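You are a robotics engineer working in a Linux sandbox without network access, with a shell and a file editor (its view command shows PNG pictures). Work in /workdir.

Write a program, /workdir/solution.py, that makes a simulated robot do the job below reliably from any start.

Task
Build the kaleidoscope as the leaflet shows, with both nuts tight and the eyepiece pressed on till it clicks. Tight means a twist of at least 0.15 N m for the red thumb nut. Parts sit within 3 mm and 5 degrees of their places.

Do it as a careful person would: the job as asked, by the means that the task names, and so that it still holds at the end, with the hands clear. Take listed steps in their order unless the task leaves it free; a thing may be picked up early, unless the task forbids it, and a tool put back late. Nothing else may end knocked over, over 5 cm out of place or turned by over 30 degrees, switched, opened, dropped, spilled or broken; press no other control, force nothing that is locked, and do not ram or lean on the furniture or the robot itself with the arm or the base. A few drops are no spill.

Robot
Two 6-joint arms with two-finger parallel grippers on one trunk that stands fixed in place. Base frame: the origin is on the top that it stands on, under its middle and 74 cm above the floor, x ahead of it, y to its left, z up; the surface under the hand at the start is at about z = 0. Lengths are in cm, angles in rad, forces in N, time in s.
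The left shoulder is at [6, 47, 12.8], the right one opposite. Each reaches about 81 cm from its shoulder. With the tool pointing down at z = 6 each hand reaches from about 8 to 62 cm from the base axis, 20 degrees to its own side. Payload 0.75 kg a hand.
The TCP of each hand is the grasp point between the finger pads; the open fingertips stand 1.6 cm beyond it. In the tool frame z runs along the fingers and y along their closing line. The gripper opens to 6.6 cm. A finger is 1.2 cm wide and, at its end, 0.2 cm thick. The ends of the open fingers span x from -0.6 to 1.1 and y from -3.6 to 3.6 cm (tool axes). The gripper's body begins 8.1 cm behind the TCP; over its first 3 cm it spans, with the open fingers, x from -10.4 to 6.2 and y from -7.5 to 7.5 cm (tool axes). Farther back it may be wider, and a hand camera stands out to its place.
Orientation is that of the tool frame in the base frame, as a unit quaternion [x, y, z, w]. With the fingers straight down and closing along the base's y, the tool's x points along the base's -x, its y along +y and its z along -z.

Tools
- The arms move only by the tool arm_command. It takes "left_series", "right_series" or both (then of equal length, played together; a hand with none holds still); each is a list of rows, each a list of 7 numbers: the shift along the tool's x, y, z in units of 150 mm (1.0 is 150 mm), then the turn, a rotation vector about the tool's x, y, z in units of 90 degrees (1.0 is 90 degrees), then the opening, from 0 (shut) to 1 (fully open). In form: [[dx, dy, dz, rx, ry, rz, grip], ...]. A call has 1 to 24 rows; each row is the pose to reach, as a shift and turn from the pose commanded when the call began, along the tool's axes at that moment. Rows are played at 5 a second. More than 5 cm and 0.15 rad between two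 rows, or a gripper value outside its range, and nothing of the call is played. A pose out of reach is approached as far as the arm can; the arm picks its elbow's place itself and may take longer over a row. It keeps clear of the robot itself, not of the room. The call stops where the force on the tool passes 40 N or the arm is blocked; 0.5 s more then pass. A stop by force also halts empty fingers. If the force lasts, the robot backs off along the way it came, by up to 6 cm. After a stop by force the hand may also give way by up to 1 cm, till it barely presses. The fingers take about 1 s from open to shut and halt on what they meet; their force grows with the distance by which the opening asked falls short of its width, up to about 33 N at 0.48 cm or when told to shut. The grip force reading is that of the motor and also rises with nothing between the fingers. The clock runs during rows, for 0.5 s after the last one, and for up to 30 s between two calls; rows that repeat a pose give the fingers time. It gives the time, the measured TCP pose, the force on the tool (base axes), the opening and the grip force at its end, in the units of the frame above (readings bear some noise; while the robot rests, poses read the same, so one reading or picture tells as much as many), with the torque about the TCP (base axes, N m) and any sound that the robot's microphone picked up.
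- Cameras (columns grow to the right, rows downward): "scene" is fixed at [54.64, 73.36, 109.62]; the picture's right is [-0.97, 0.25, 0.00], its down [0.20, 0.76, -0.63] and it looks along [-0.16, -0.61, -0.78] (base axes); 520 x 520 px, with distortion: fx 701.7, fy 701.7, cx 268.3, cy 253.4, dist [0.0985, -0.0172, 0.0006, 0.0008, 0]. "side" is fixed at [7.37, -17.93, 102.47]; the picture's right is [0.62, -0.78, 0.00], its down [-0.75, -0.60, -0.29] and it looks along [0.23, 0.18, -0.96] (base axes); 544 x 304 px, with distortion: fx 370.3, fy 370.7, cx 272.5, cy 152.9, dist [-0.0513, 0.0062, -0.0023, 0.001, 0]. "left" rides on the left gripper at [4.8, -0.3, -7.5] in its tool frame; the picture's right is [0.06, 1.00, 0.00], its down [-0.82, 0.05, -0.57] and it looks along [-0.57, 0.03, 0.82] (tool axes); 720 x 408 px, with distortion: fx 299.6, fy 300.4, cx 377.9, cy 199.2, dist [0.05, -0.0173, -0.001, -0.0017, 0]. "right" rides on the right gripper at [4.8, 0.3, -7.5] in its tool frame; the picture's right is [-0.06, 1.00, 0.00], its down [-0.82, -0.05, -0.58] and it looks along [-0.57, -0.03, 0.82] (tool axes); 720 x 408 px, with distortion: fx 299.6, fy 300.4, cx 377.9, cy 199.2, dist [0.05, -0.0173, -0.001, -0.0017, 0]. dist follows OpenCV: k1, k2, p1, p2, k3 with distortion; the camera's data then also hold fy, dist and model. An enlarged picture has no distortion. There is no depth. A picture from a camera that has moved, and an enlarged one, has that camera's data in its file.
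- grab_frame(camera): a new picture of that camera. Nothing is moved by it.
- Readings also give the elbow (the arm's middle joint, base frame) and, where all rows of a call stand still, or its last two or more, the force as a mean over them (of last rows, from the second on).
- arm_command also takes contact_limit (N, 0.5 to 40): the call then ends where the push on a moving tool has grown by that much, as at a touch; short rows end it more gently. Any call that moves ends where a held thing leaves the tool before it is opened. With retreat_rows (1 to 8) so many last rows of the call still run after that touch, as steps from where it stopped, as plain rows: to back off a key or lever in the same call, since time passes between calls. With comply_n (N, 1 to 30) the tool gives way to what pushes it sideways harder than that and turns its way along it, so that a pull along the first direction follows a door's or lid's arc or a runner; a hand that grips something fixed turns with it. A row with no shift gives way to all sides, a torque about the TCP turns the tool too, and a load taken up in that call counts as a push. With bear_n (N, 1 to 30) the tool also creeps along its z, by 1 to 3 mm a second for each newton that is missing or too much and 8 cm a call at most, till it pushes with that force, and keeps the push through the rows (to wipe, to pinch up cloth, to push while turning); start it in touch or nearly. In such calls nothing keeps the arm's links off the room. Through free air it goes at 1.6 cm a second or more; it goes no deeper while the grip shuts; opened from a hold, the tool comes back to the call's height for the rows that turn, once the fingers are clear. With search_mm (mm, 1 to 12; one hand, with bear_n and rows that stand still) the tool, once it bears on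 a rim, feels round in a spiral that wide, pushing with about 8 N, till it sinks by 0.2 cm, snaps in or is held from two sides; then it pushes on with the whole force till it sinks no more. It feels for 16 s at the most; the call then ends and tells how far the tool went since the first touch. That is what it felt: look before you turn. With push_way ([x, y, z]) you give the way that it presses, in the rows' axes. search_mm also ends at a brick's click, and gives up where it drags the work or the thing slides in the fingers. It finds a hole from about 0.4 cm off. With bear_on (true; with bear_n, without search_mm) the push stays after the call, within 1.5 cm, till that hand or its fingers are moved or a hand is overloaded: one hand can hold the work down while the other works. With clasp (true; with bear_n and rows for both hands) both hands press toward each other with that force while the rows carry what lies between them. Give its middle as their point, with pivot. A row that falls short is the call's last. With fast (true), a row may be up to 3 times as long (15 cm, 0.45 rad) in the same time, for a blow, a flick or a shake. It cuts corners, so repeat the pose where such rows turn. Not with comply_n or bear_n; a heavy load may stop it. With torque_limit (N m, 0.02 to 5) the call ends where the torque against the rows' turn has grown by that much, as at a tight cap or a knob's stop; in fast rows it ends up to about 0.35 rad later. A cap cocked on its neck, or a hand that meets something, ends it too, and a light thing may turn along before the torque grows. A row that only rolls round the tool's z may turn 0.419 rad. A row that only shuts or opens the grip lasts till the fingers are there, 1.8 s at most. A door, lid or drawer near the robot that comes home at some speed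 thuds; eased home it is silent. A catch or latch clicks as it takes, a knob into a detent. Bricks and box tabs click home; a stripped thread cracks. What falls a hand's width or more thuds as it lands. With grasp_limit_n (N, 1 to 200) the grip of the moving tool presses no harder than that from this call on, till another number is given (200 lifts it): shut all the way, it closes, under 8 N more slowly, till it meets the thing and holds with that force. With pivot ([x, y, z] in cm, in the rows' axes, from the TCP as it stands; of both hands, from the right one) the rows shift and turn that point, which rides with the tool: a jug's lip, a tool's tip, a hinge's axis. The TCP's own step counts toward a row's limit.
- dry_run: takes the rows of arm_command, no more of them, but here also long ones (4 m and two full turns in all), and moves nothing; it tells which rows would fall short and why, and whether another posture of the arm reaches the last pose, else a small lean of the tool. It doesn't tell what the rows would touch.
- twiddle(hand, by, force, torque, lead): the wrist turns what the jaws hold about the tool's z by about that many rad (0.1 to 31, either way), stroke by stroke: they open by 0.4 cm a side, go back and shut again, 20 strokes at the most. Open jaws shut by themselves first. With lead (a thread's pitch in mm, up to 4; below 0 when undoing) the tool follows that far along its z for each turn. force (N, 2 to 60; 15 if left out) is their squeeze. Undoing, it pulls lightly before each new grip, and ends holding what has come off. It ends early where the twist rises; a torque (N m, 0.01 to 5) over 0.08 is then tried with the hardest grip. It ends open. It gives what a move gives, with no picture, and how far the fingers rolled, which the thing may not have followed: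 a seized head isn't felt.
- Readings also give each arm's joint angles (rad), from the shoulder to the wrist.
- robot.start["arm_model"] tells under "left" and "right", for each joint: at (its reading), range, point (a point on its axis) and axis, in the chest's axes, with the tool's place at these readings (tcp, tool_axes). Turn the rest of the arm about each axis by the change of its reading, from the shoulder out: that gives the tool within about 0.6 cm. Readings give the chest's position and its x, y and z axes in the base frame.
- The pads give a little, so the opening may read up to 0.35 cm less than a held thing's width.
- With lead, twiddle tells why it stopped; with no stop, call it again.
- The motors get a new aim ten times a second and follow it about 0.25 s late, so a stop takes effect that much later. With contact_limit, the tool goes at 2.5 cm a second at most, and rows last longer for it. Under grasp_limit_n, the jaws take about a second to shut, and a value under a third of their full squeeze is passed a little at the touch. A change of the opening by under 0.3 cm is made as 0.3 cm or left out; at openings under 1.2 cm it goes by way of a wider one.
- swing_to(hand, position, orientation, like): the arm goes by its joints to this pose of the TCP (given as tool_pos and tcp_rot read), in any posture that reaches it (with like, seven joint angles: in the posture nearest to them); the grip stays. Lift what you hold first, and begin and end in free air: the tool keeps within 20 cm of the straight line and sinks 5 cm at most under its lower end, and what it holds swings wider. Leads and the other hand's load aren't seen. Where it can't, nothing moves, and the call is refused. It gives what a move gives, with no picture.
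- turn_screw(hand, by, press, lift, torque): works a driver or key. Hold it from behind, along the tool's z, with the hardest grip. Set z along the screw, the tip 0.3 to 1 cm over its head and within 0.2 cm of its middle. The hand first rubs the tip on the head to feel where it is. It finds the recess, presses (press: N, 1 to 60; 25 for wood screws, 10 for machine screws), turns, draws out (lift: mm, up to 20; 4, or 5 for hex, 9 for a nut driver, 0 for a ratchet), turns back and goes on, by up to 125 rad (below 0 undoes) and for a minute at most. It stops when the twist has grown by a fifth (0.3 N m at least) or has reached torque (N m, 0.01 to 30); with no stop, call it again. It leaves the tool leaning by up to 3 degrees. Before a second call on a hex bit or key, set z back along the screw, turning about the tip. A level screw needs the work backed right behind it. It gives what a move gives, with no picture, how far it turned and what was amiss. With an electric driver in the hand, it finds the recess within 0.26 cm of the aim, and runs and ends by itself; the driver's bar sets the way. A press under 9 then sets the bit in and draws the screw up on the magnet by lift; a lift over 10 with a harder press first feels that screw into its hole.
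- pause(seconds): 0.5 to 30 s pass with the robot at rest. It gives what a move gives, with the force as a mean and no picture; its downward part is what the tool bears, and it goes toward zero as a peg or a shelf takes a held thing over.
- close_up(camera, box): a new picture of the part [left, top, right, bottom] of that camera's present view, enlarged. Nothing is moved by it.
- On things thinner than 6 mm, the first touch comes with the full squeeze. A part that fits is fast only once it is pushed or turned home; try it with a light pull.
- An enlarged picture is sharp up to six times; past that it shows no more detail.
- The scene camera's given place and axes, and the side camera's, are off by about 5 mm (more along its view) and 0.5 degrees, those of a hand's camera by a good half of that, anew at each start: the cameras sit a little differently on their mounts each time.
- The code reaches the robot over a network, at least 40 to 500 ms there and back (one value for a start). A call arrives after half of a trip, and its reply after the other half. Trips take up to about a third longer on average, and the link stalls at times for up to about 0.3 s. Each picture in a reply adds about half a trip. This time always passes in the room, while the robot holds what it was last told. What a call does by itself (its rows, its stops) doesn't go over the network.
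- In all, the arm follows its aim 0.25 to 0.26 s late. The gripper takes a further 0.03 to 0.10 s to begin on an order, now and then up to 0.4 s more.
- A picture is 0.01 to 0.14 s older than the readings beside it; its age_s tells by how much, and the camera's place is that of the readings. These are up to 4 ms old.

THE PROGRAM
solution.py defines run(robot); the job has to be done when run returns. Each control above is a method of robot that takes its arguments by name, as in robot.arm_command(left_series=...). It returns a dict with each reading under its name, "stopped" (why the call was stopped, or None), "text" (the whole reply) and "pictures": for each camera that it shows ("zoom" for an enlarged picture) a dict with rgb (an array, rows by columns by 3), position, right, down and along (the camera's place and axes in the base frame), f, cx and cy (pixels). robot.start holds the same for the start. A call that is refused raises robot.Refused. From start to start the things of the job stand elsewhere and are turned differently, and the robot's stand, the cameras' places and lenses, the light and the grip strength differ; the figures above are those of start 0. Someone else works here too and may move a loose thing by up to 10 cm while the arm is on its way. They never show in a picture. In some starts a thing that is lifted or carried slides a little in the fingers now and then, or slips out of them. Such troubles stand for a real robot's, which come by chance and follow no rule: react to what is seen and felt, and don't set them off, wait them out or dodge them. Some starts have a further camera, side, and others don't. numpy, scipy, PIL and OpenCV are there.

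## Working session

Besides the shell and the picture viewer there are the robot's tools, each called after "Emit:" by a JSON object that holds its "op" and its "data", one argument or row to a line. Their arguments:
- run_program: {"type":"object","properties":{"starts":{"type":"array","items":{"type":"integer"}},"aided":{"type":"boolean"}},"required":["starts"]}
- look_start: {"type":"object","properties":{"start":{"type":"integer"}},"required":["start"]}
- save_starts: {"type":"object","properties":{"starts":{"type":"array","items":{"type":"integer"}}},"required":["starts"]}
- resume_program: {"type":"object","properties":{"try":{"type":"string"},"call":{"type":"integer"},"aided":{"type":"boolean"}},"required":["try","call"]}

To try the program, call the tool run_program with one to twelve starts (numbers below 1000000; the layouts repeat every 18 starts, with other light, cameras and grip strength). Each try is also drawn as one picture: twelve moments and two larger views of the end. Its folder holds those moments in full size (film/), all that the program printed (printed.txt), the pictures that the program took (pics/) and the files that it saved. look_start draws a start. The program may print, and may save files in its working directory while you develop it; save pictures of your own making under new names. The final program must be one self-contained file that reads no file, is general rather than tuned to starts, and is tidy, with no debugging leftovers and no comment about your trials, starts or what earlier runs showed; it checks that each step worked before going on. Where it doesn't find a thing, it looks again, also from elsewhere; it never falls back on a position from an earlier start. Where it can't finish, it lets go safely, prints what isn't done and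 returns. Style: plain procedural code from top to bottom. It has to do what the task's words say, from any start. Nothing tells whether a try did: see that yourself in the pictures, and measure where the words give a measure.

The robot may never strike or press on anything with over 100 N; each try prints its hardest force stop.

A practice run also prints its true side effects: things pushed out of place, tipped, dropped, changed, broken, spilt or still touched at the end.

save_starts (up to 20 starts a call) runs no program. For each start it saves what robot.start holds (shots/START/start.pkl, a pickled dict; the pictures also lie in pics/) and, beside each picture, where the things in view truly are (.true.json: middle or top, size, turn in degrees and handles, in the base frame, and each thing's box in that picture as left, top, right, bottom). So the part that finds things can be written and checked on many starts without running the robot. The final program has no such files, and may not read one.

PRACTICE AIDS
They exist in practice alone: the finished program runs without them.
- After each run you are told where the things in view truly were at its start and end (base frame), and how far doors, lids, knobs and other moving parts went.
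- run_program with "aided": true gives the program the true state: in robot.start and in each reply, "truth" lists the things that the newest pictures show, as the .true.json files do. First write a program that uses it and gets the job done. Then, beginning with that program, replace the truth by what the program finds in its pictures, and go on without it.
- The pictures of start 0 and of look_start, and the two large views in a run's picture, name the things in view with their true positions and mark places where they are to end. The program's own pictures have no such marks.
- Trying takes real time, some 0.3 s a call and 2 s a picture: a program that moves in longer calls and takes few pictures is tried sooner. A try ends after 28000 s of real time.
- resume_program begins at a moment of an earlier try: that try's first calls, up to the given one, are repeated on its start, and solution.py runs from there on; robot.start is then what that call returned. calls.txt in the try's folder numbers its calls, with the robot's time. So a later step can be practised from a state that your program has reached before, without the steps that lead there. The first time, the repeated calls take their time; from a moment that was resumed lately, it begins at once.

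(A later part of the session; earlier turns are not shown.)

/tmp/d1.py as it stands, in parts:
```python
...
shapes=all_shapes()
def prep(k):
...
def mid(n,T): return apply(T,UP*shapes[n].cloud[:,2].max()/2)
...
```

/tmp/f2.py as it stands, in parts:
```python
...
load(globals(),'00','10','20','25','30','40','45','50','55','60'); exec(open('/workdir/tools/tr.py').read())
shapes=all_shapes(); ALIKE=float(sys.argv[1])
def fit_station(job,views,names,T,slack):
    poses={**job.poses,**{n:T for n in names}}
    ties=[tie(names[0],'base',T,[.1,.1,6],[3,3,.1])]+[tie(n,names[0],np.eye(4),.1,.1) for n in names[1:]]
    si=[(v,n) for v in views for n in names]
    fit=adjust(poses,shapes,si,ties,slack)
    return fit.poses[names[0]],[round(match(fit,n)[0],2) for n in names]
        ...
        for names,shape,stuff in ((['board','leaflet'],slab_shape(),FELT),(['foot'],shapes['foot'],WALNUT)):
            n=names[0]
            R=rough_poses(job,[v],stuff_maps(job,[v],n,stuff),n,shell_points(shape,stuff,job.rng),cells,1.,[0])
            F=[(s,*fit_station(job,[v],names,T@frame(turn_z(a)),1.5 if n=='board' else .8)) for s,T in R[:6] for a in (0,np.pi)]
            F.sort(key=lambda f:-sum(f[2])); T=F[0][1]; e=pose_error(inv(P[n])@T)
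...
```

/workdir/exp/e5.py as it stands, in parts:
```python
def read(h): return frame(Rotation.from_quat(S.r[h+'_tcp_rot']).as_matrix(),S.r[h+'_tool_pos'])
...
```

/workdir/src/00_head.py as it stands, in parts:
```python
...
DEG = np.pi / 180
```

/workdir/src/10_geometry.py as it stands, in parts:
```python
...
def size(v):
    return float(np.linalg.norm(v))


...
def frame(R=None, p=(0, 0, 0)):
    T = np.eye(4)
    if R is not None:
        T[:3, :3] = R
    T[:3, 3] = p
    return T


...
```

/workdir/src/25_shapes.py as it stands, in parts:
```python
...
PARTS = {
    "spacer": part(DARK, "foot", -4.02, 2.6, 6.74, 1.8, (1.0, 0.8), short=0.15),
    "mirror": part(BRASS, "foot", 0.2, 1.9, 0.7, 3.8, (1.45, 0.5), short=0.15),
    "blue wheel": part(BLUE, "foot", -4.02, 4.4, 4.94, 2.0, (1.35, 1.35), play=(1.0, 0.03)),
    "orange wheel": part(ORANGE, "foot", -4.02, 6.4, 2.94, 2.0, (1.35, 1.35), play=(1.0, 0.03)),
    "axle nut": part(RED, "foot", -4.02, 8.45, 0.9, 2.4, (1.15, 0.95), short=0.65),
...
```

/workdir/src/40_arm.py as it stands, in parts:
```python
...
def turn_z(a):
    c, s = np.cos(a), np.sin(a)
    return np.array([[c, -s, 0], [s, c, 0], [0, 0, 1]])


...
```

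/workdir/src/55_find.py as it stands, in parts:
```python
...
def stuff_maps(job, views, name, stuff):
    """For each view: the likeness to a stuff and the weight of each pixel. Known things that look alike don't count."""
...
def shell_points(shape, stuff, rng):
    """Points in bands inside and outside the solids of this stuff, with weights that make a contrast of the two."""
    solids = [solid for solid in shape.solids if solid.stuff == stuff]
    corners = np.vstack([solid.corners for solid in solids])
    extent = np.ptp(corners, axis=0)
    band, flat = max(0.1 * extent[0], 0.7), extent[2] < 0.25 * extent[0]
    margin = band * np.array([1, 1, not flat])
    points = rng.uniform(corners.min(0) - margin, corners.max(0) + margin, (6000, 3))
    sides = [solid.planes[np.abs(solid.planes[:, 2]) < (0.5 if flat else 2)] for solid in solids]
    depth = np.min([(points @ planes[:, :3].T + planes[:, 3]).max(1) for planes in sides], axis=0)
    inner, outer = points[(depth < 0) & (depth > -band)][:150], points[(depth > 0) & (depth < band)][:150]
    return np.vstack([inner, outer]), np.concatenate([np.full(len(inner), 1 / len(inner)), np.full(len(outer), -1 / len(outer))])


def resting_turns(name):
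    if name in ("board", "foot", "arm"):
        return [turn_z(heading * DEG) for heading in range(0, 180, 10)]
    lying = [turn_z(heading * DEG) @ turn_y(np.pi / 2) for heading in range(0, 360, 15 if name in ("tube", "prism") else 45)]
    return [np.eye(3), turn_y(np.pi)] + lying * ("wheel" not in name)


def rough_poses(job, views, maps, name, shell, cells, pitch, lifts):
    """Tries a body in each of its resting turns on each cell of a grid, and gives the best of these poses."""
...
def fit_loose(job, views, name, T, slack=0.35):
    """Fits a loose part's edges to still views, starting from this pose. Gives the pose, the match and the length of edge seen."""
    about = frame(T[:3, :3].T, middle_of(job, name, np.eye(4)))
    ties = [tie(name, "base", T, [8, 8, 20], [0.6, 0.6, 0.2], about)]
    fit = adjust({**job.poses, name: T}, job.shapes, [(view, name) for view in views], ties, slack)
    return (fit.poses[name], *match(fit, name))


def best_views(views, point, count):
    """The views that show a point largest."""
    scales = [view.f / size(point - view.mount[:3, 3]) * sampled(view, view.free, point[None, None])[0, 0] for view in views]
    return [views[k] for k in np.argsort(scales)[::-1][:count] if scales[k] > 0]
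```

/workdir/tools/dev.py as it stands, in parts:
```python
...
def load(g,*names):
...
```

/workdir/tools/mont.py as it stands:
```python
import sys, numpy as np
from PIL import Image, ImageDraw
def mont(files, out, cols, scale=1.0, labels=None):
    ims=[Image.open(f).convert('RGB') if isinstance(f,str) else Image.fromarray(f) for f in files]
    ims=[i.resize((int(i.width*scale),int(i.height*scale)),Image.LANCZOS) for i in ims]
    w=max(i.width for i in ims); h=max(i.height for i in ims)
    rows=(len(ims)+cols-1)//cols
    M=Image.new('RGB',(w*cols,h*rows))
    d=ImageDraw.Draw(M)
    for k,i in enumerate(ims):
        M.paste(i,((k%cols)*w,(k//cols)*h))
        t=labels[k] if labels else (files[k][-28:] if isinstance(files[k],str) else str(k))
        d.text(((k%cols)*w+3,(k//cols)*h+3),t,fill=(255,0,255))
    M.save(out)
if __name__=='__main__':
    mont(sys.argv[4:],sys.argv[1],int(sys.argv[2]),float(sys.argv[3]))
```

```bash
cd /workdir && python3 - <<'E'
s=open('src/55_find.py').read()
s=s.replace('''    if name in ("board", "foot", "arm"):
        return [turn_z(heading * DEG) for heading in range(0, 180, 10)]
''','''    if name in ("board", "foot", "arm"):
        return [turn_z(heading * DEG) for heading in (range(-45, 46, 5) if name == "board" else range(0, 360, 10))]
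''')
open('src/55_find.py','w').write(s)
s=open('/tmp/f2.py').read()
s=s.replace("F=[(s,*fit_station(job,[v],names,T@frame(turn_z(a)),1.5 if n=='board' else .8)) for s,T in R[:6] for a in (0,np.pi)]","F=[(s,*fit_station(job,[v],names,T,2.5 if n=='board' else .8)) for s,T in R[:16]]")
s=s.replace("            n=names[0]\n","            n=names[0]; sh=shell_points(shape,stuff,job.rng)\n            if n=='board' and FAR: m=sh[0][:,0]<FAR; sh=(sh[0][m],sh[1][m])\n").replace("n,shell_points(shape,stuff,job.rng),cells","n,sh,cells").replace("ALIKE=float(sys.argv[1])","FAR=float(sys.argv[1])")
open('/tmp/f2.py','w').write(s)
E
(./py /tmp/f2.py 0 0 3 > /tmp/o0.txt 2>&1 &  ./py /tmp/f2.py 10 0 3 > /tmp/o1.txt 2>&1; wait); cat /tmp/o0.txt /tmp/o1.txt | sed 's/| foot[^|]*//g'
```

```text
 0 | board 0.23 [0.72, 0.75] err  1.0  0.1    0 wrong 0.54 | board 0.25 [0.75, 0.79] err  0.3  0.3    1 wrong 0.53 
 1 | board 0.26 [0.71, 0.86] err  2.7  0.4   -0 wrong 0.51 | board 0.13 [0.7, 0.84] err -0.4 -0.3    0 wrong 0.46 
 2 | board 0.27 [0.73, 0.87] err -0.4  0.6    0 wrong 0.59 | board 0.16 [0.66, 0.77] err  0.6 -0.2    1 wrong 0.51 
 3 | board 0.14 [0.76, 0.83] err  0.3  0.6   -0 wrong 0.48 | board 0.19 [0.72, 0.83] err  0.5 -0.6    0 wrong 0.50 
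 4 | board 0.26 [0.73, 0.78] err  0.6 -1.1   -0 wrong 0.48 | board 0.20 [0.68, 0.86] err  0.8  0.2    0 wrong 0.51 
 5 | board 0.15 [0.71, 0.87] err -0.5 -0.8    0 wrong 0.43 | board 0.15 [0.74, 0.86] err -0.4  1.7    0 wrong 0.57 
 6 | board 0.23 [0.74, 0.8] err  0.4  0.8   -0 wrong 0.47 | board 0.15 [0.7, 0.85] err  0.5  0.8   -0 wrong 0.54 
 7 | board 0.24 [0.71, 0.79] err -0.2  0.5   -0 wrong 0.49 | board 0.14 [0.71, 0.83] err  1.0  1.4   -0 wrong 0.70 
 8 | board 0.19 [0.76, 0.89] err  0.3 -0.3   -0 wrong 0.50 | board 0.19 [0.69, 0.86] err -0.4 -0.2    0 wrong 0.62 
 9 | board 0.28 [0.68, 0.9] err  0.4 -0.6   -0 wrong 0.55 | board 0.14 [0.63, 0.87] err  0.6  0.4   -0 wrong 0.59 
10 | board 0.22 [0.68, 0.86] err -0.4  0.7    0 wrong 0.51 | board 0.16 [0.73, 0.87] err -0.7 -0.1    0 wrong 0.54 
11 | board 0.17 [0.69, 0.77] err -0.9  0.4   -1 wrong 0.42 | board 0.13 [0.46, 0.65] err  2.8  2.0  -18 wrong 0.50 
12 | board 0.24 [0.66, 0.85] err  1.4 -0.5   -1 wrong 0.46 | board 0.18 [0.7, 0.79] err -0.2 -0.4    0 wrong 0.59 
13 | board 0.27 [0.76, 0.89] err  0.2  0.1   -0 wrong 0.49 | board 0.22 [0.8, 0.77] err  0.5 -0.5    0 wrong 0.60 
14 | board 0.17 [0.6, 0.84] err  1.7  0.8   -0 wrong 0.56 | board 0.11 [0.7, 0.86] err  1.3  0.5    1 wrong 0.51 
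15 | board 0.21 [0.72, 0.91] err -0.3  0.3    1 wrong 0.54 | board 0.12 [0.61, 0.79] err -0.5  0.3    0 wrong 0.52 
16 | board 0.24 [0.73, 0.76] err  0.3  0.0   -0 wrong 0.50 | board 0.11 [0.68, 0.74] err  1.2 -1.8    2 wrong 0.49 
17 | board 0.23 [0.72, 0.85] err  0.8  0.4    0 wrong 0.63 | board 0.16 [0.75, 0.76] err  0.7 -0.8    0 wrong 0.64 
 0 | board 0.14 [0.72, 0.75] err  1.0  0.1    0 wrong 0.45 | board 0.16 [0.75, 0.79] err  0.3  0.3    1 wrong 0.49 
 1 | board 0.13 [0.72, 0.86] err  2.7  0.4   -0 wrong 0.48 | board 0.13 [0.7, 0.84] err -0.4 -0.3    0 wrong 0.52 
 2 | board 0.15 [0.73, 0.87] err -0.4  0.6    0 wrong 0.59 | board 0.14 [0.66, 0.77] err  0.6 -0.2    1 wrong 0.61 
 3 | board 0.13 [0.76, 0.78] err  0.5  0.6   -0 wrong 0.44 | board 0.14 [0.72, 0.83] err  0.5 -0.6    0 wrong 0.54 
 4 | board 0.16 [0.73, 0.78] err  0.6 -1.1   -0 wrong 0.50 | board 0.14 [0.68, 0.86] err  0.8  0.2    0 wrong 0.59 
 5 | board 0.13 [0.74, 0.79] err -0.4 -0.7    0 wrong 0.41 | board 0.11 [0.73, 0.86] err -0.4  1.7    0 wrong 0.53 
 6 | board 0.13 [0.74, 0.8] err  0.4  0.8   -0 wrong 0.41 | board 0.11 [0.7, 0.85] err  0.5  0.8   -0 wrong 0.60 
 7 | board 0.14 [0.7, 0.81] err -0.1  0.5    0 wrong 0.44 | board 0.09 [0.71, 0.81] err  1.0  1.4   -0 wrong 0.46 
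 8 | board 0.16 [0.76, 0.9] err  0.3 -0.3   -0 wrong 0.60 | board 0.12 [0.68, 0.85] err -0.5 -0.2    0 wrong 0.62 
 9 | board 0.16 [0.68, 0.9] err  0.4 -0.6   -0 wrong 0.55 | board 0.11 [0.62, 0.87] err  0.7  0.5   -0 wrong 0.53 
10 | board 0.16 [0.68, 0.86] err -0.5  0.7    0 wrong 0.56 | board 0.12 [0.73, 0.87] err -0.7 -0.1    0 wrong 0.47 
11 | board 0.13 [0.69, 0.77] err -0.9  0.4   -1 wrong 0.43 | board 0.10 [0.66, 0.79] err  0.4  0.9   -4 wrong 0.56 
12 | board 0.17 [0.66, 0.85] err  1.4 -0.5   -1 wrong 0.53 | board 0.12 [0.7, 0.79] err -0.2 -0.4    0 wrong 0.59 
13 | board 0.16 [0.76, 0.89] err  0.2  0.1   -0 wrong 0.45 | board 0.15 [0.8, 0.77] err  0.5 -0.5    0 wrong 0.44 
14 | board 0.14 [0.6, 0.84] err  1.7  0.8   -0 wrong 0.49 | board 0.10 [0.44, 0.6] err  2.6 -0.2    7 wrong 0.45 
15 | board 0.11 [0.71, 0.91] err -0.5  0.4    1 wrong 0.66 | board 0.11 [0.61, 0.8] err -0.5  0.3    0 wrong 0.56 
16 | board 0.15 [0.73, 0.76] err  0.3  0.0   -0 wrong 0.50 | board 0.09 [0.69, 0.73] err  1.1 -1.8    2 wrong 0.52 
17 | board 0.13 [0.72, 0.85] err  0.8  0.4    0 wrong 0.62 | board 0.13 [0.75, 0.75] err  0.8 -0.8   -0 wrong 0.54 
```

```bash
cd /workdir && cat > /tmp/d4.py <<'E'
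exec(open('/tmp/d1.py').read().split("if __name__")[0])
cells=np.mgrid[2:70:.5,-66:56:.5,0:1][...,0].transpose(1,2,0)
for k in map(int,sys.argv[1:]):
    job,V,P,info=prep(k); out='%2d'%k
    for n in ('orange wheel','blue wheel','arm','tube','axle nut','post nut','eyepiece','prism','spacer','mirror'):
        if n not in P: continue
        st=PARTS[n].stuff; maps=stuff_maps(job,V,n,st); sh=shell_points(shapes[n],st,job.rng)
        R=rough_poses(job,V,maps,n,sh,cells,.5,[0])
        true=[x for x in P if (x==n or 'nut' in x and 'nut' in n)]
        dist=lambda T:min(size(mid(n,T)-mid(x,P[x])) for x in true)
        places=[]
        for pl in range(10):
            if not R: break
            c=mid(n,R[0][1]); here=[r for r in R if size(mid(n,r[1])-c)<2.5]; R=[r for r in R if size(mid(n,r[1])-c)>=2.5]
            vs=best_views(V,c,6); F=[fit_loose(job,vs,n,T) for s,T in here[:3]]; f=max(F,key=lambda f:f[1])
            places.append((here[0][0],f[1],f[2],dist(here[0][1])<2.5,len(vs),c))
        def rank(key):
            o=sorted(places,key=lambda p:-key(p)); return next((i for i,p in enumerate(o) if p[3]),9)
        r=[rank(lambda p:p[0]),rank(lambda p:p[0]*p[1]),rank(lambda p:p[0]*(p[1]-.35)*min(p[4],5)),rank(lambda p:(p[1]-.45)*p[2])]
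        if max(r): out+=' %s %s'%(n,''.join(map(str,r)))
        job.poses[n]=P[n]
    print(out,flush=True)
E
(./py /tmp/d4.py 0 1 2 3 4 5 6 7 > /tmp/o0.txt 2>&1 &  ./py /tmp/d4.py 8 9 10 11 12 14 15 16 > /tmp/o1.txt 2>&1; wait); cat /tmp/o0.txt /tmp/o1.txt
```

```text
Traceback (most recent call last):
  File "/tmp/d4.py", line 7, in <module>
    st=PARTS[n].stuff; maps=stuff_maps(job,V,n,st); sh=shell_points(shapes[n],st,job.rng)
                                                       ~~~~~~~~~~~~^^^^^^^^^^^^^^^^^^^^^^
  File "/workdir/src/55_find.py", line 68, in shell_points
    depth = np.min([(points @ planes[:, :3].T + planes[:, 3]).max(1) for planes in sides], axis=0)
                    ~~~~~~~~~~~~~~~~~~~~~~~~~~~~~~~~~~~~~~~~~~~~~^^^
ValueError: zero-size array to reduction operation maximum which has no identity
Traceback (most recent call last):
  File "/tmp/d4.py", line 7, in <module>
    st=PARTS[n].stuff; maps=stuff_maps(job,V,n,st); sh=shell_points(shapes[n],st,job.rng)
                                                       ~~~~~~~~~~~~^^^^^^^^^^^^^^^^^^^^^^
  File "/workdir/src/55_find.py", line 68, in shell_points
    depth = np.min([(points @ planes[:, :3].T + planes[:, 3]).max(1) for planes in sides], axis=0)
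                    ~~~~~~~~~~~~~~~~~~~~~~~~~~~~~~~~~~~~~~~~~~~~~^^^
ValueError: zero-size array to reduction operation maximum which has no identity
```

```bash
cd /workdir && sed -i 's/< (0.5 if flat else 2)\]/< (0.99 if flat else 2)]/' src/55_find.py && (./py /tmp/d4.py 0 1 2 3 4 5 6 7 > /tmp/o0.txt 2>&1 &  ./py /tmp/d4.py 8 9 10 11 12 14 15 16 > /tmp/o1.txt 2>&1; wait); cat /tmp/o0.txt /tmp/o1.txt
```

```text
 0 eyepiece 0003 prism 9999 mirror 1000
 1 prism 2000 spacer 0001
 2 prism 9999
 3 prism 9999
 4 prism 7000
 5 tube 1000 prism 5400 spacer 1000 mirror 2210
 6 prism 9999
 7 orange wheel 0001 prism 9999 mirror 3210
 8 prism 4000 mirror 3111
 9 prism 9999
10 prism 9999
11 prism 9999
12 prism 3100
14 prism 9999
15 prism 2000 mirror 1000
16 prism 9999
```

```bash
cd /workdir && ls runs | tail -42 | tr '\n' ' '; cut -c1-260 runs/016_start6/printed.txt | tail -75
```

```text
002_start5 003_start5 004_start5 005_start5 006_start11 006_start13 007_start13 008_start13 009_start11 010_start11 011_start11 012_start11 013_start11 014_start11 015_start11 015_start29 015_start47 015_start65 016_start6 017_start0 017_start1 017_start10 017_start11 017_start12 017_start2 017_start3 017_start4 017_start5 017_start7 017_start8 017_start9 018_start13 018_start14 018_start15 018_start16 018_start17  394 #235     glide err mm [0.2 0.9 0.3] over seat 4.33 F [0.7, 2.6, 2.8] T [-0.06, 0.14, 0.03] gap 2.74
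 396 #236     glide err mm [0.4 0.8 0.6] over seat 2.96 F [0.2, 0.1, 1.8] T [-0.09, 0.17, -0.01] gap 2.74
 397 #237     glide err mm [-0.2  1.2  0.2] over seat 1.52 F [-0.2, 0.9, 1.6] T [-0.09, 0.05, 0.03] gap 2.74
 398 #238     glide err mm [0.7 2.1 6. ] over seat 0.70 F [-0.6, 1.7, 9.4] T [-0.26, 0.07, -0.02] gap 2.74
 415 #239      ! arm_command ['the right tool went since the first touch: [0.05, -0.02, -0.01]']
 420 #240     glide err mm [  1.7   3.4 -17.2] over seat 10.45 F [-1.8, -3.7, -2.9] T [0.09, -0.1, -0.02] gap 2.74
 422 #244    sight d24 right foot 0.87/104 mm[-0.1  0.5  0.2] deg[ 0.1 -0.  -0. ] | arm 0.74/36 mm[-0.2  0.4  0.1] deg[ 0.2 -0.2 -0.1] | tube 0.85/42 mm[ 0.2  0.3 -0.4] deg[ 0.1 -0.1 -0.1] | prism 0.71/68 mm[-1.4 -1.7 -0.8] deg[-1.1  1.   0.3]
 426 #247     settle True 2 [-0.2 -0.2  0.6]
 428 #248     glide err mm [0.1 0.9 0.4] over seat 9.94 F [3.2, 4.5, 2.4] T [-0.1, 0.07, 0.03] gap 2.74
 430 #249     glide err mm [ 0.6  1.2 -0.8] over seat 8.42 F [3.7, 5.3, 1.8] T [-0.02, 0.11, 0.02] gap 2.74
 431 #250     glide err mm [-0.4  2.3 -0.4] over seat 7.05 F [2.7, 5.6, 1.2] T [-0.03, 0.1, 0.02] gap 2.74
 432 #251     glide err mm [ 0.3  1.4 -0.1] over seat 5.69 F [1.8, 3.9, 1.8] T [-0.05, 0.11, 0.03] gap 2.74
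 434 #252     glide err mm [-1.1  0.9 -2.9] over seat 4.01 F [2.2, 2.9, 1.7] T [-0.08, 0.1, 0.03] gap 2.74
 436 #253     glide err mm [-0.1  1.4 -0. ] over seat 2.89 F [0.2, 1.4, 1.3] T [-0.04, 0.07, 0.01] gap 2.74
 437 #254     glide err mm [-0.2  1.1  0.4] over seat 1.53 F [0.4, 0.0, 1.1] T [-0.1, 0.09, 0.0] gap 2.74
 438 #255     glide err mm [0.7 2.7 6.2] over seat 0.71 F [-0.3, -0.4, 8.4] T [-0.29, 0.03, -0.04] gap 2.74
 455 #256      ! arm_command ['the right tool went since the first touch: [-0.06, 0.02, -0.03]']
 460 #257     glide err mm [  1.7   1.3 -16.2] over seat 10.55 F [-2.5, -3.4, -2.9] T [0.05, -0.09, -0.01] gap 2.74
 462 #261    sight d25 right foot 0.88/104 mm[ 0.1  0.7 -0.2] deg[-0.  0. -0.] | arm 0.74/37 mm[ 0.1  0.5 -0.3] deg[ 0.2 -0.1  0.1] | tube 0.83/42 mm[ 0.1  0.3 -0.4] deg[-0.  -0.2  0.1] | prism 0.72/68 mm[ 0.1 -1.7 -0.7] deg[-0.9  0.2  0.4]
 466 #263     settle True 1 [ 0.   0.5 -0.4]
 467 #264     glide err mm [ 0.2  1.4 -0. ] over seat 9.89 F [3.4, 4.9, 2.0] T [-0.08, 0.1, 0.02] gap 2.74
 469 #265     glide err mm [-0.1  1.4 -2.5] over seat 8.25 F [2.9, 4.3, 2.2] T [-0.03, 0.09, -0.03] gap 2.74
 470 #266     glide err mm [ 0.3  1.3 -2.1] over seat 6.88 F [1.4, 2.7, -1.0] T [0.13, 0.01, 0.01] gap 2.74
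 472 #267     glide err mm [-0.1  1.5  0.4] over seat 5.73 F [1.4, 3.4, 0.9] T [-0.05, 0.08, 0.02] gap 2.74
 473 #268     glide err mm [-0.1  0.5  1.1] over seat 4.41 F [0.4, 1.2, 1.1] T [-0.05, 0.09, 0.04] gap 2.74
 475 #269     glide err mm [-0.1  0.8  0.9] over seat 2.99 F [0.3, 0.7, 1.4] T [-0.05, 0.09, -0.01] gap 2.74
 476 #270     glide err mm [0.3 1.4 0.7] over seat 1.57 F [-0.4, 0.1, 1.8] T [-0.1, 0.05, 0.01] gap 2.74
 478 #271     glide err mm [0.9 2.5 6.8] over seat 0.78 F [-0.6, 0.2, 7.7] T [-0.26, 0.07, -0.01] gap 2.74
 495 #272      ! arm_command ['the right tool went since the first touch: [0.02, 0.04, -0.03]']
 499 #273     glide err mm [  2.4   3.1 -17.2] over seat 10.43 F [-2.9, -4.1, -2.9] T [0.08, -0.08, -0.02] gap 2.74
 499 #273  insert right prism 4.188790204786391 -> False cpu 1.7
 499 #275  ([29.9, -4.5, 24.8], -94.0, 2, [18.8, 30.7]) ([29.6, -4.5, 13.8], 94.0, 0, [8.4, 19.2])
 500 #276     ! arm_command ['heard: thud']
 502 #279   sight d26 right foot 0.85/100 mm[-0.8 -1.2  0.7] deg[ 0.1  0.  -0.1] | arm 0.75/36 mm[-1.3 -1.1  0.7] deg[ 0.5 -0.1  0.5] | tube 0.84/32 mm[-1.5 -1.1  0.7] deg[-0.3  0.3  0.5] | prism 0.26/77 mm[-2.3 -1.6  1.5] deg[ 2.3  1.4 -0.1]
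 502 #281  is_seated prism False [ 0.82 -0.55 10.43] lean 0.6 yaw -119.8 truth ([29.5, -4.6, 14.6], -82.0, 0, [8.7, 20.5]) foot ([29.6, -4.4, 6.8], -92.0, 0, [1.0, 12.5])
 502 #281  plan_move eyepiece -> left lean 45 cost 3.5 open 6.0 place None cpu 0.4
 513 #285    sight d27 left eyepiece 0.76/23 mm[2.4 0.3 1.8] deg[ 0.3 -0.2 -0. ]
 520 #291     settle True 5 [-1.  -0.   0.3]
 524 #293  pick_up eyepiece left lean 45 cost 3.5 open 6.0 place None -> True cpu 0.2
 530 #297    sight d28 left foot 0.86/89 mm[1.5 0.7 0.5] deg[-0.1 -0.2  0.3] | arm 0.75/42 mm[1.7 2.  1.3] deg[-0.3 -0.3 -0.2] | tube 0.78/42 mm[1.5 2.8 2.3] deg[ 0.5  2.1 -0.2] | eyepiece 0.84/37 mm[-1.   0.2 -0.2] deg[-0.1 -0.1 -0.3]
 538 #303     settle True 5 [-0.7  0.7  1.1]
 540 #304     glide err mm [ 1.5 -0.6 -0.2] over seat 1.48 F [5.1, -6.6, 1.2] T [0.12, 0.0, -0.12] gap 4.19
 541 #305     glide err mm [ 1.1 -1.1 10.8] over seat 0.89 F [3.1, -1.7, 8.8] T [0.19, 0.14, -0.16] gap 4.19
 558 #306      ! arm_command ['the left tool went since the first touch: [0.09, -0.2, 0.0]']
 560 #307     glide err mm [  1.2  -0.2 -21.5] over seat 1.64 F [-5.8, 5.6, -2.1] T [-0.09, -0.02, 0.15] gap 4.19
 566 #311    sight d29 left foot 0.86/88 mm[ 0.3 -1.   0. ] deg[ 0. -0. -0.] | arm 0.77/40 mm[ 0.2 -0.8  0.2] deg[-0.1  0.  -0.1] | tube 0.76/44 mm[ 0.7 -1.4 -0. ] deg[-0.1  0.3 -0.1] | eyepiece 0.84/37 mm[-0.9  0.3  0.4] deg[-0.7  1.1 -0.1]
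 568 #312     settle True 0 [-0.4  0.1 -1.1]
 569 #313     glide err mm [-0.5 -0.  -2.9] over seat 1.21 F [-0.6, 0.2, 0.4] T [-0.01, -0.08, 0.1] gap 4.19
 571 #314     glide err mm [ 0.7 -0.3 10.7] over seat 0.88 F [2.3, 0.1, 12.5] T [0.18, 0.12, -0.13] gap 4.19
 588 #315      ! arm_command ['the left tool went since the first touch: [0.14, -0.13, 0.0]']
 589 #316     glide err mm [  1.4   1.1 -21.8] over seat 1.60 F [-5.1, 5.3, -2.8] T [-0.12, -0.01, 0.1] gap 4.19
 595 #320    sight d30 left foot 0.85/88 mm[-0.2 -0.3 -0.1] deg[0. 0. 0.] | arm 0.77/40 mm[-0.2 -0.1 -0.1] deg[-0.2  0.1  0.1] | tube 0.77/44 mm[-0.  -0.3 -0.2] deg[0.1 0.1 0.1] | eyepiece 0.87/37 mm[-1.1  0.5  0.6] deg[-0.7  1.  -0. ]
 602 #325     settle True 4 [-0.1 -0.7  0.1]
 603 #326     glide err mm [-0.2 -0.  -1.4] over seat 1.36 F [4.5, -5.0, 0.6] T [0.14, 0.0, -0.08] gap 4.19
 605 #327     glide err mm [ 0.7 -0.3 11.2] over seat 0.92 F [4.1, -1.1, 10.9] T [0.2, 0.13, -0.15] gap 4.19
 622 #328      ! arm_command ['the left tool went since the first touch: [0.06, -0.03, -0.02]']
 623 #329     glide err mm [  1.6   0.9 -15.8] over seat 2.20 F [-3.9, 4.6, -2.3] T [-0.09, 0.0, 0.12] gap 4.19
 630 #334    sight d31 left foot 0.85/88 mm[0.4 0.2 0.1] deg[ 0.1  0.  -0. ] | arm 0.75/41 mm[0.3 0.3 0.1] deg[0.1 0.1 0. ] | tube 0.76/43 mm[0.5 0.3 0.2] deg[-0.1  0.1  0. ] | eyepiece 0.87/37 mm[-0.9  0.2  0.5] deg[-0.4  0.8  0. ]
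 633 #336     settle True 1 [ 0.3 -0.4 -1.1]
 634 #337     glide err mm [-0.1 -0.3  0.5] over seat 1.55 F [4.4, -4.6, 1.5] T [0.1, 0.02, -0.11] gap 4.19
 636 #338     glide err mm [ 0.8  0.  10.6] over seat 0.88 F [-3.3, 2.6, 5.7] T [-0.07, 0.03, 0.1] gap 4.19
 653 #339      ! arm_command ['the left tool went since the first touch: [0.34, -0.33, 0.04]']
 655 #340     glide err mm [  7.    1.8 -24. ] over seat 1.38 F [-6.0, 5.2, -2.1] T [-0.04, -0.12, 0.08] gap 4.19
 655 #340  insert left eyepiece 1.5707963267948966 -> False cpu 2.1
 655 #342  ([30.6, -4.7, 21.0], -156.0, 1, [19.8, 22.2]) ([29.9, -4.6, 14.0], 103.0, 5, [8.4, 19.6])
 657 #344  push 6 [-3.7 -1.7 -4.8] F [-3.7, 2.4, 18.1] T [0.01, 0.16, 0.06] gap 4.19 ([30.2, -4.8, 20.5], -156.0, 1, [19.3, 21.7])
 658 #345     ! arm_command ['heard: snap']
 658 #346  push 12 [-5.3 -1.3 -6. ] F [-4.0, 3.1, 22.4] T [0.01, 0.4, 0.04] gap 4.22 ([30.0, -4.8, 20.4], -156.0, 2, [19.2, 21.7])
 660 #348  push 18 [-6.4 -0.5 -7.7] F [-5.9, 4.2, 23.1] T [-0.09, 0.33, 0.09] gap 4.19 ([29.9, -4.7, 20.4], -157.0, 2, [19.2, 21.6])
 661 #350  push 24 [-7.3  0.  -9. ] F [-8.7, 4.8, 23.9] T [-0.29, 0.27, 0.13] gap 4.19 ([29.8, -4.6, 20.4], -157.0, 1, [19.2, 21.6])
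 663 #352  push 30 [ -8.5   0.7 -10.2] F [-8.0, 2.0, 25.9] T [-0.25, 0.22, 0.11] gap 4.19 ([29.7, -4.6, 20.4], -157.0, 0, [19.2, 21.5])
 664 #354  push 0 [-6.6 -0.1 -9.5] F [-6.7, 3.6, -0.9] T [0.39, 0.45, -0.18] gap 4.19 ([29.9, -4.7, 20.4], -156.0, 2, [19.2, 21.7])
 667 #358   sight d32 left foot 0.83/97 mm[-0.8 -0.1  0.4] deg[-0.3  0.1 -0.1] | arm 0.77/63 mm[-0.4 -0.   0.4] deg[ 0.2  0.1 -0.2] | tube 0.78/48 mm[-0.1  0.2  0.2] deg[ 0.2 -0.2 -0.3] | eyepiece 0.82/38 mm[-3.2 -0.1  4.2] deg[ 2.8 -0.6 -0.6]
 667 #360  is_seated eyepiece False [-0.02 -0.02  0.83] lean 0.5 yaw 85.8 truth ([29.7, -4.6, 20.4], -156.0, 0, [19.2, 21.5]) foot ([29.6, -4.4, 6.8], -92.0, 0, [1.0, 12.5])
 673 #364   sight d33 left foot 0.86/189 mm[ 2.3 -0.1  1.1] deg[0.3 0.1 0.2] | arm 0.73/73 mm[ 2.1 -0.1  1.1] deg[0.2 0.1 0. ] | tube 0.79/53 mm[ 1.8 -0.4  1.5] deg[-0.3  0.1 -0.1] | eyepiece 0.80/43 mm[ 1.3 -0.2  1.2] deg[ 0.2  0.2 -0.1] | prism 0.15/73 mm[ 0
```

```bash
cd /workdir && for k in 13 17 14; do cut -c1-220 runs/018_start$k/printed.txt | head -20; done; cat > /tmp/e.py <<'E'
from dev import *
import numpy as np
np.set_printoptions(precision=2,suppress=True,linewidth=200)
for f in sorted(glob.glob('/workdir/runs/01[78]*/d00?_arms.pkl')):
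    d=pickle.load(open(f,'rb')); print(f.split('/')[3],*[np.concatenate([e[:6]*57.3,e[12:15]*57.3,e[15:]]) for e in d['errors'].values()])
E
./py /tmp/e.py
```

```text
   5 #3  fit_mount left -> 0.8926672899822117 cpu 0.1
  10 #6  fit_mount right -> 0.8785296311879339 cpu 0.0
  81 #42  calibrate_arms -> [ 1.62  1.75  1.53  1.16  1.14 27.74  5.68  5.55  5.41 14.  ] cpu 2.8
 150 #72  look_round d2 12
 150 #72  bias [-0.   -0.   -0.   -0.42 -0.45  0.  ]
   5 #3  fit_mount left -> 0.883256502861922 cpu 0.1
  10 #6  fit_mount right -> 0.9071559788262038 cpu 0.1
  72 #43  calibrate_arms -> [1.52 2.03 1.73 0.79 0.97] cpu 2.8
 123 #68  look_round d2 12
 123 #68  bias [ 0.   -0.   -0.17  3.55 -9.24  0.  ]
   5 #3  fit_mount left -> 0.9001981751063638 cpu 0.1
  10 #6  fit_mount right -> 0.8991196862049726 cpu 0.1
  69 #35  calibrate_arms -> [1.09 0.48 1.22 1.08 1.23 0.77 0.68 0.57 0.62 0.89] cpu 2.4
 123 #61  look_round d2 12
 123 #61  bias [-0.   -0.   -0.01  0.25  0.26 -0.  ]
017_start0 [ 0.07  0.21 -0.92  0.28  0.94  0.82  0.23 -0.04 -0.   -0.   -0.04  0.1 ] [ 0.53  0.21 -1.18 -1.47  0.6  -2.51 -0.2   0.04  0.    0.    0.04 -0.  ]
017_start1 [-0.1  -0.45 -0.3   0.5  -0.21  1.03  0.01  0.23 -0.   -0.02  0.02 -0.03] [-1.01  0.07 -0.74  2.24  0.93 -1.52 -0.12 -0.16 -0.03  0.02 -0.02  0.01]
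017_start10 [-0.48 -0.09 -0.97  1.95  2.58 -3.17  0.35  0.07 -0.02 -0.02 -0.1  -0.11] [ 0.71 -0.35 -0.62 -1.55  1.52 -1.62 -0.29  0.22 -0.01  0.02  0.1   0.05]
017_start11 [ 1.54 -0.18 -0.36 -4.53 -0.1   0.16  0.21 -0.29  0.02  0.01  0.18 -0.06] [ 0.36  0.03 -1.12 -1.14  0.25 -2.95 -0.3   0.01 -0.   -0.01 -0.18  0.01]
017_start12 [-0.44 -0.1  -0.43  2.07  0.55  2.15  0.12  0.07 -0.   -0.01  0.2   0.08] [-0.52 -0.1  -0.76  2.95  0.04  1.68 -0.01  0.02 -0.01  0.01 -0.2   0.04]
017_start2 [-0.7  -0.03 -1.07  1.26 -0.2   0.77  0.17  0.26  0.01 -0.    0.04  0.02] [-0.96  0.26 -1.25  1.75  1.56 -1.61 -0.23 -0.04 -0.01  0.   -0.04  0.05]
017_start3 [-0.43 -0.02 -0.97  0.35 -0.08  4.79  0.16  0.2  -0.    0.02 -0.11  0.06] [-0.21 -0.01 -0.35 -1.1   1.    6.67 -0.41 -0.26  0.03 -0.02  0.11  0.08]
017_start4 [-0.51 -0.28 -0.57  0.35 -1.3   1.82  0.37  0.03  0.01  0.01 -0.23  0.04] [ 0.88 -0.22 -0.1  -5.42  0.58 -0.76 -0.38  0.11  0.   -0.01  0.23  0.22]
017_start5 [ 0.35 -0.16 -1.55 -4.07 -3.1  -0.88  0.23  0.35 -0.03 -0.04  0.18 -0.01] [ 0.01 -0.14 -0.42 -3.43 -0.41 -4.35 -0.44  0.04 -0.04  0.04 -0.18  0.12]
017_start7 [-1.08  0.41 -1.43  1.76 -0.52  1.82  0.33 -0.18 -0.02 -0.02  0.01 -0.03] [-0.27  0.19 -0.53 -0.12  1.19 -1.55 -0.16 -0.16 -0.02  0.02 -0.01  0.04]
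017_start8 [-1.    0.13 -0.8   4.02  2.88  3.42  0.28  0.22  0.03  0.01  0.09  0.11] [-0.54 -0.1  -0.6   2.01  2.09  0.4  -0.09  0.07 -0.01 -0.01 -0.09  0.1 ]
017_start9 [-1.24 -0.02 -1.38  3.37 -0.71 -0.43  0.24  0.38 -0.   -0.01  0.09  0.02] [-0.95 -0.24 -0.99  2.61 -0.14  0.56 -0.13  0.11 -0.02  0.01 -0.09 -0.01]
018_start13 [-1.13 -0.08 -1.18  3.23  1.26 -1.92  0.17  0.28 -0.06  0.01  0.26 -0.07] [ 1.36 -0.44 -1.61 -0.81  0.37  4.02 -0.35  0.02  0.08 -0.01 -0.26 -0.29]
018_start14 [-1.    0.41 -0.78  1.89 -2.11 -0.66  0.35 -0.29 -0.02 -0.01 -0.13  0.07] [-0.47  0.3  -0.56 -0.84  0.51  1.99 -0.26 -0.34  0.    0.01  0.13  0.09]
018_start15 [ 0.13 -0.01 -1.3   0.49 -0.43 -2.24  0.35  0.14 -0.03 -0.04  0.14 -0.02] [-0.56 -0.   -1.23  1.89 -0.34 -3.1  -0.15  0.13 -0.03  0.04 -0.14 -0.05]
018_start16 [ 0.15  0.3  -1.22 -0.35  1.72 -1.1   0.17 -0.12  0.   -0.02  0.08  0.02] [ 0.23 -0.4  -0.83 -0.5   1.45 -3.01 -0.13  0.46 -0.03  0.02 -0.08  0.08]
018_start17 [-10.15  -0.07  -1.32   0.23   3.09   6.39   0.24   0.26   0.     0.    -0.    -0.08] [0. 0. 0. 0. 0. 0. 0. 0. 0. 0. 0. 0.]
```

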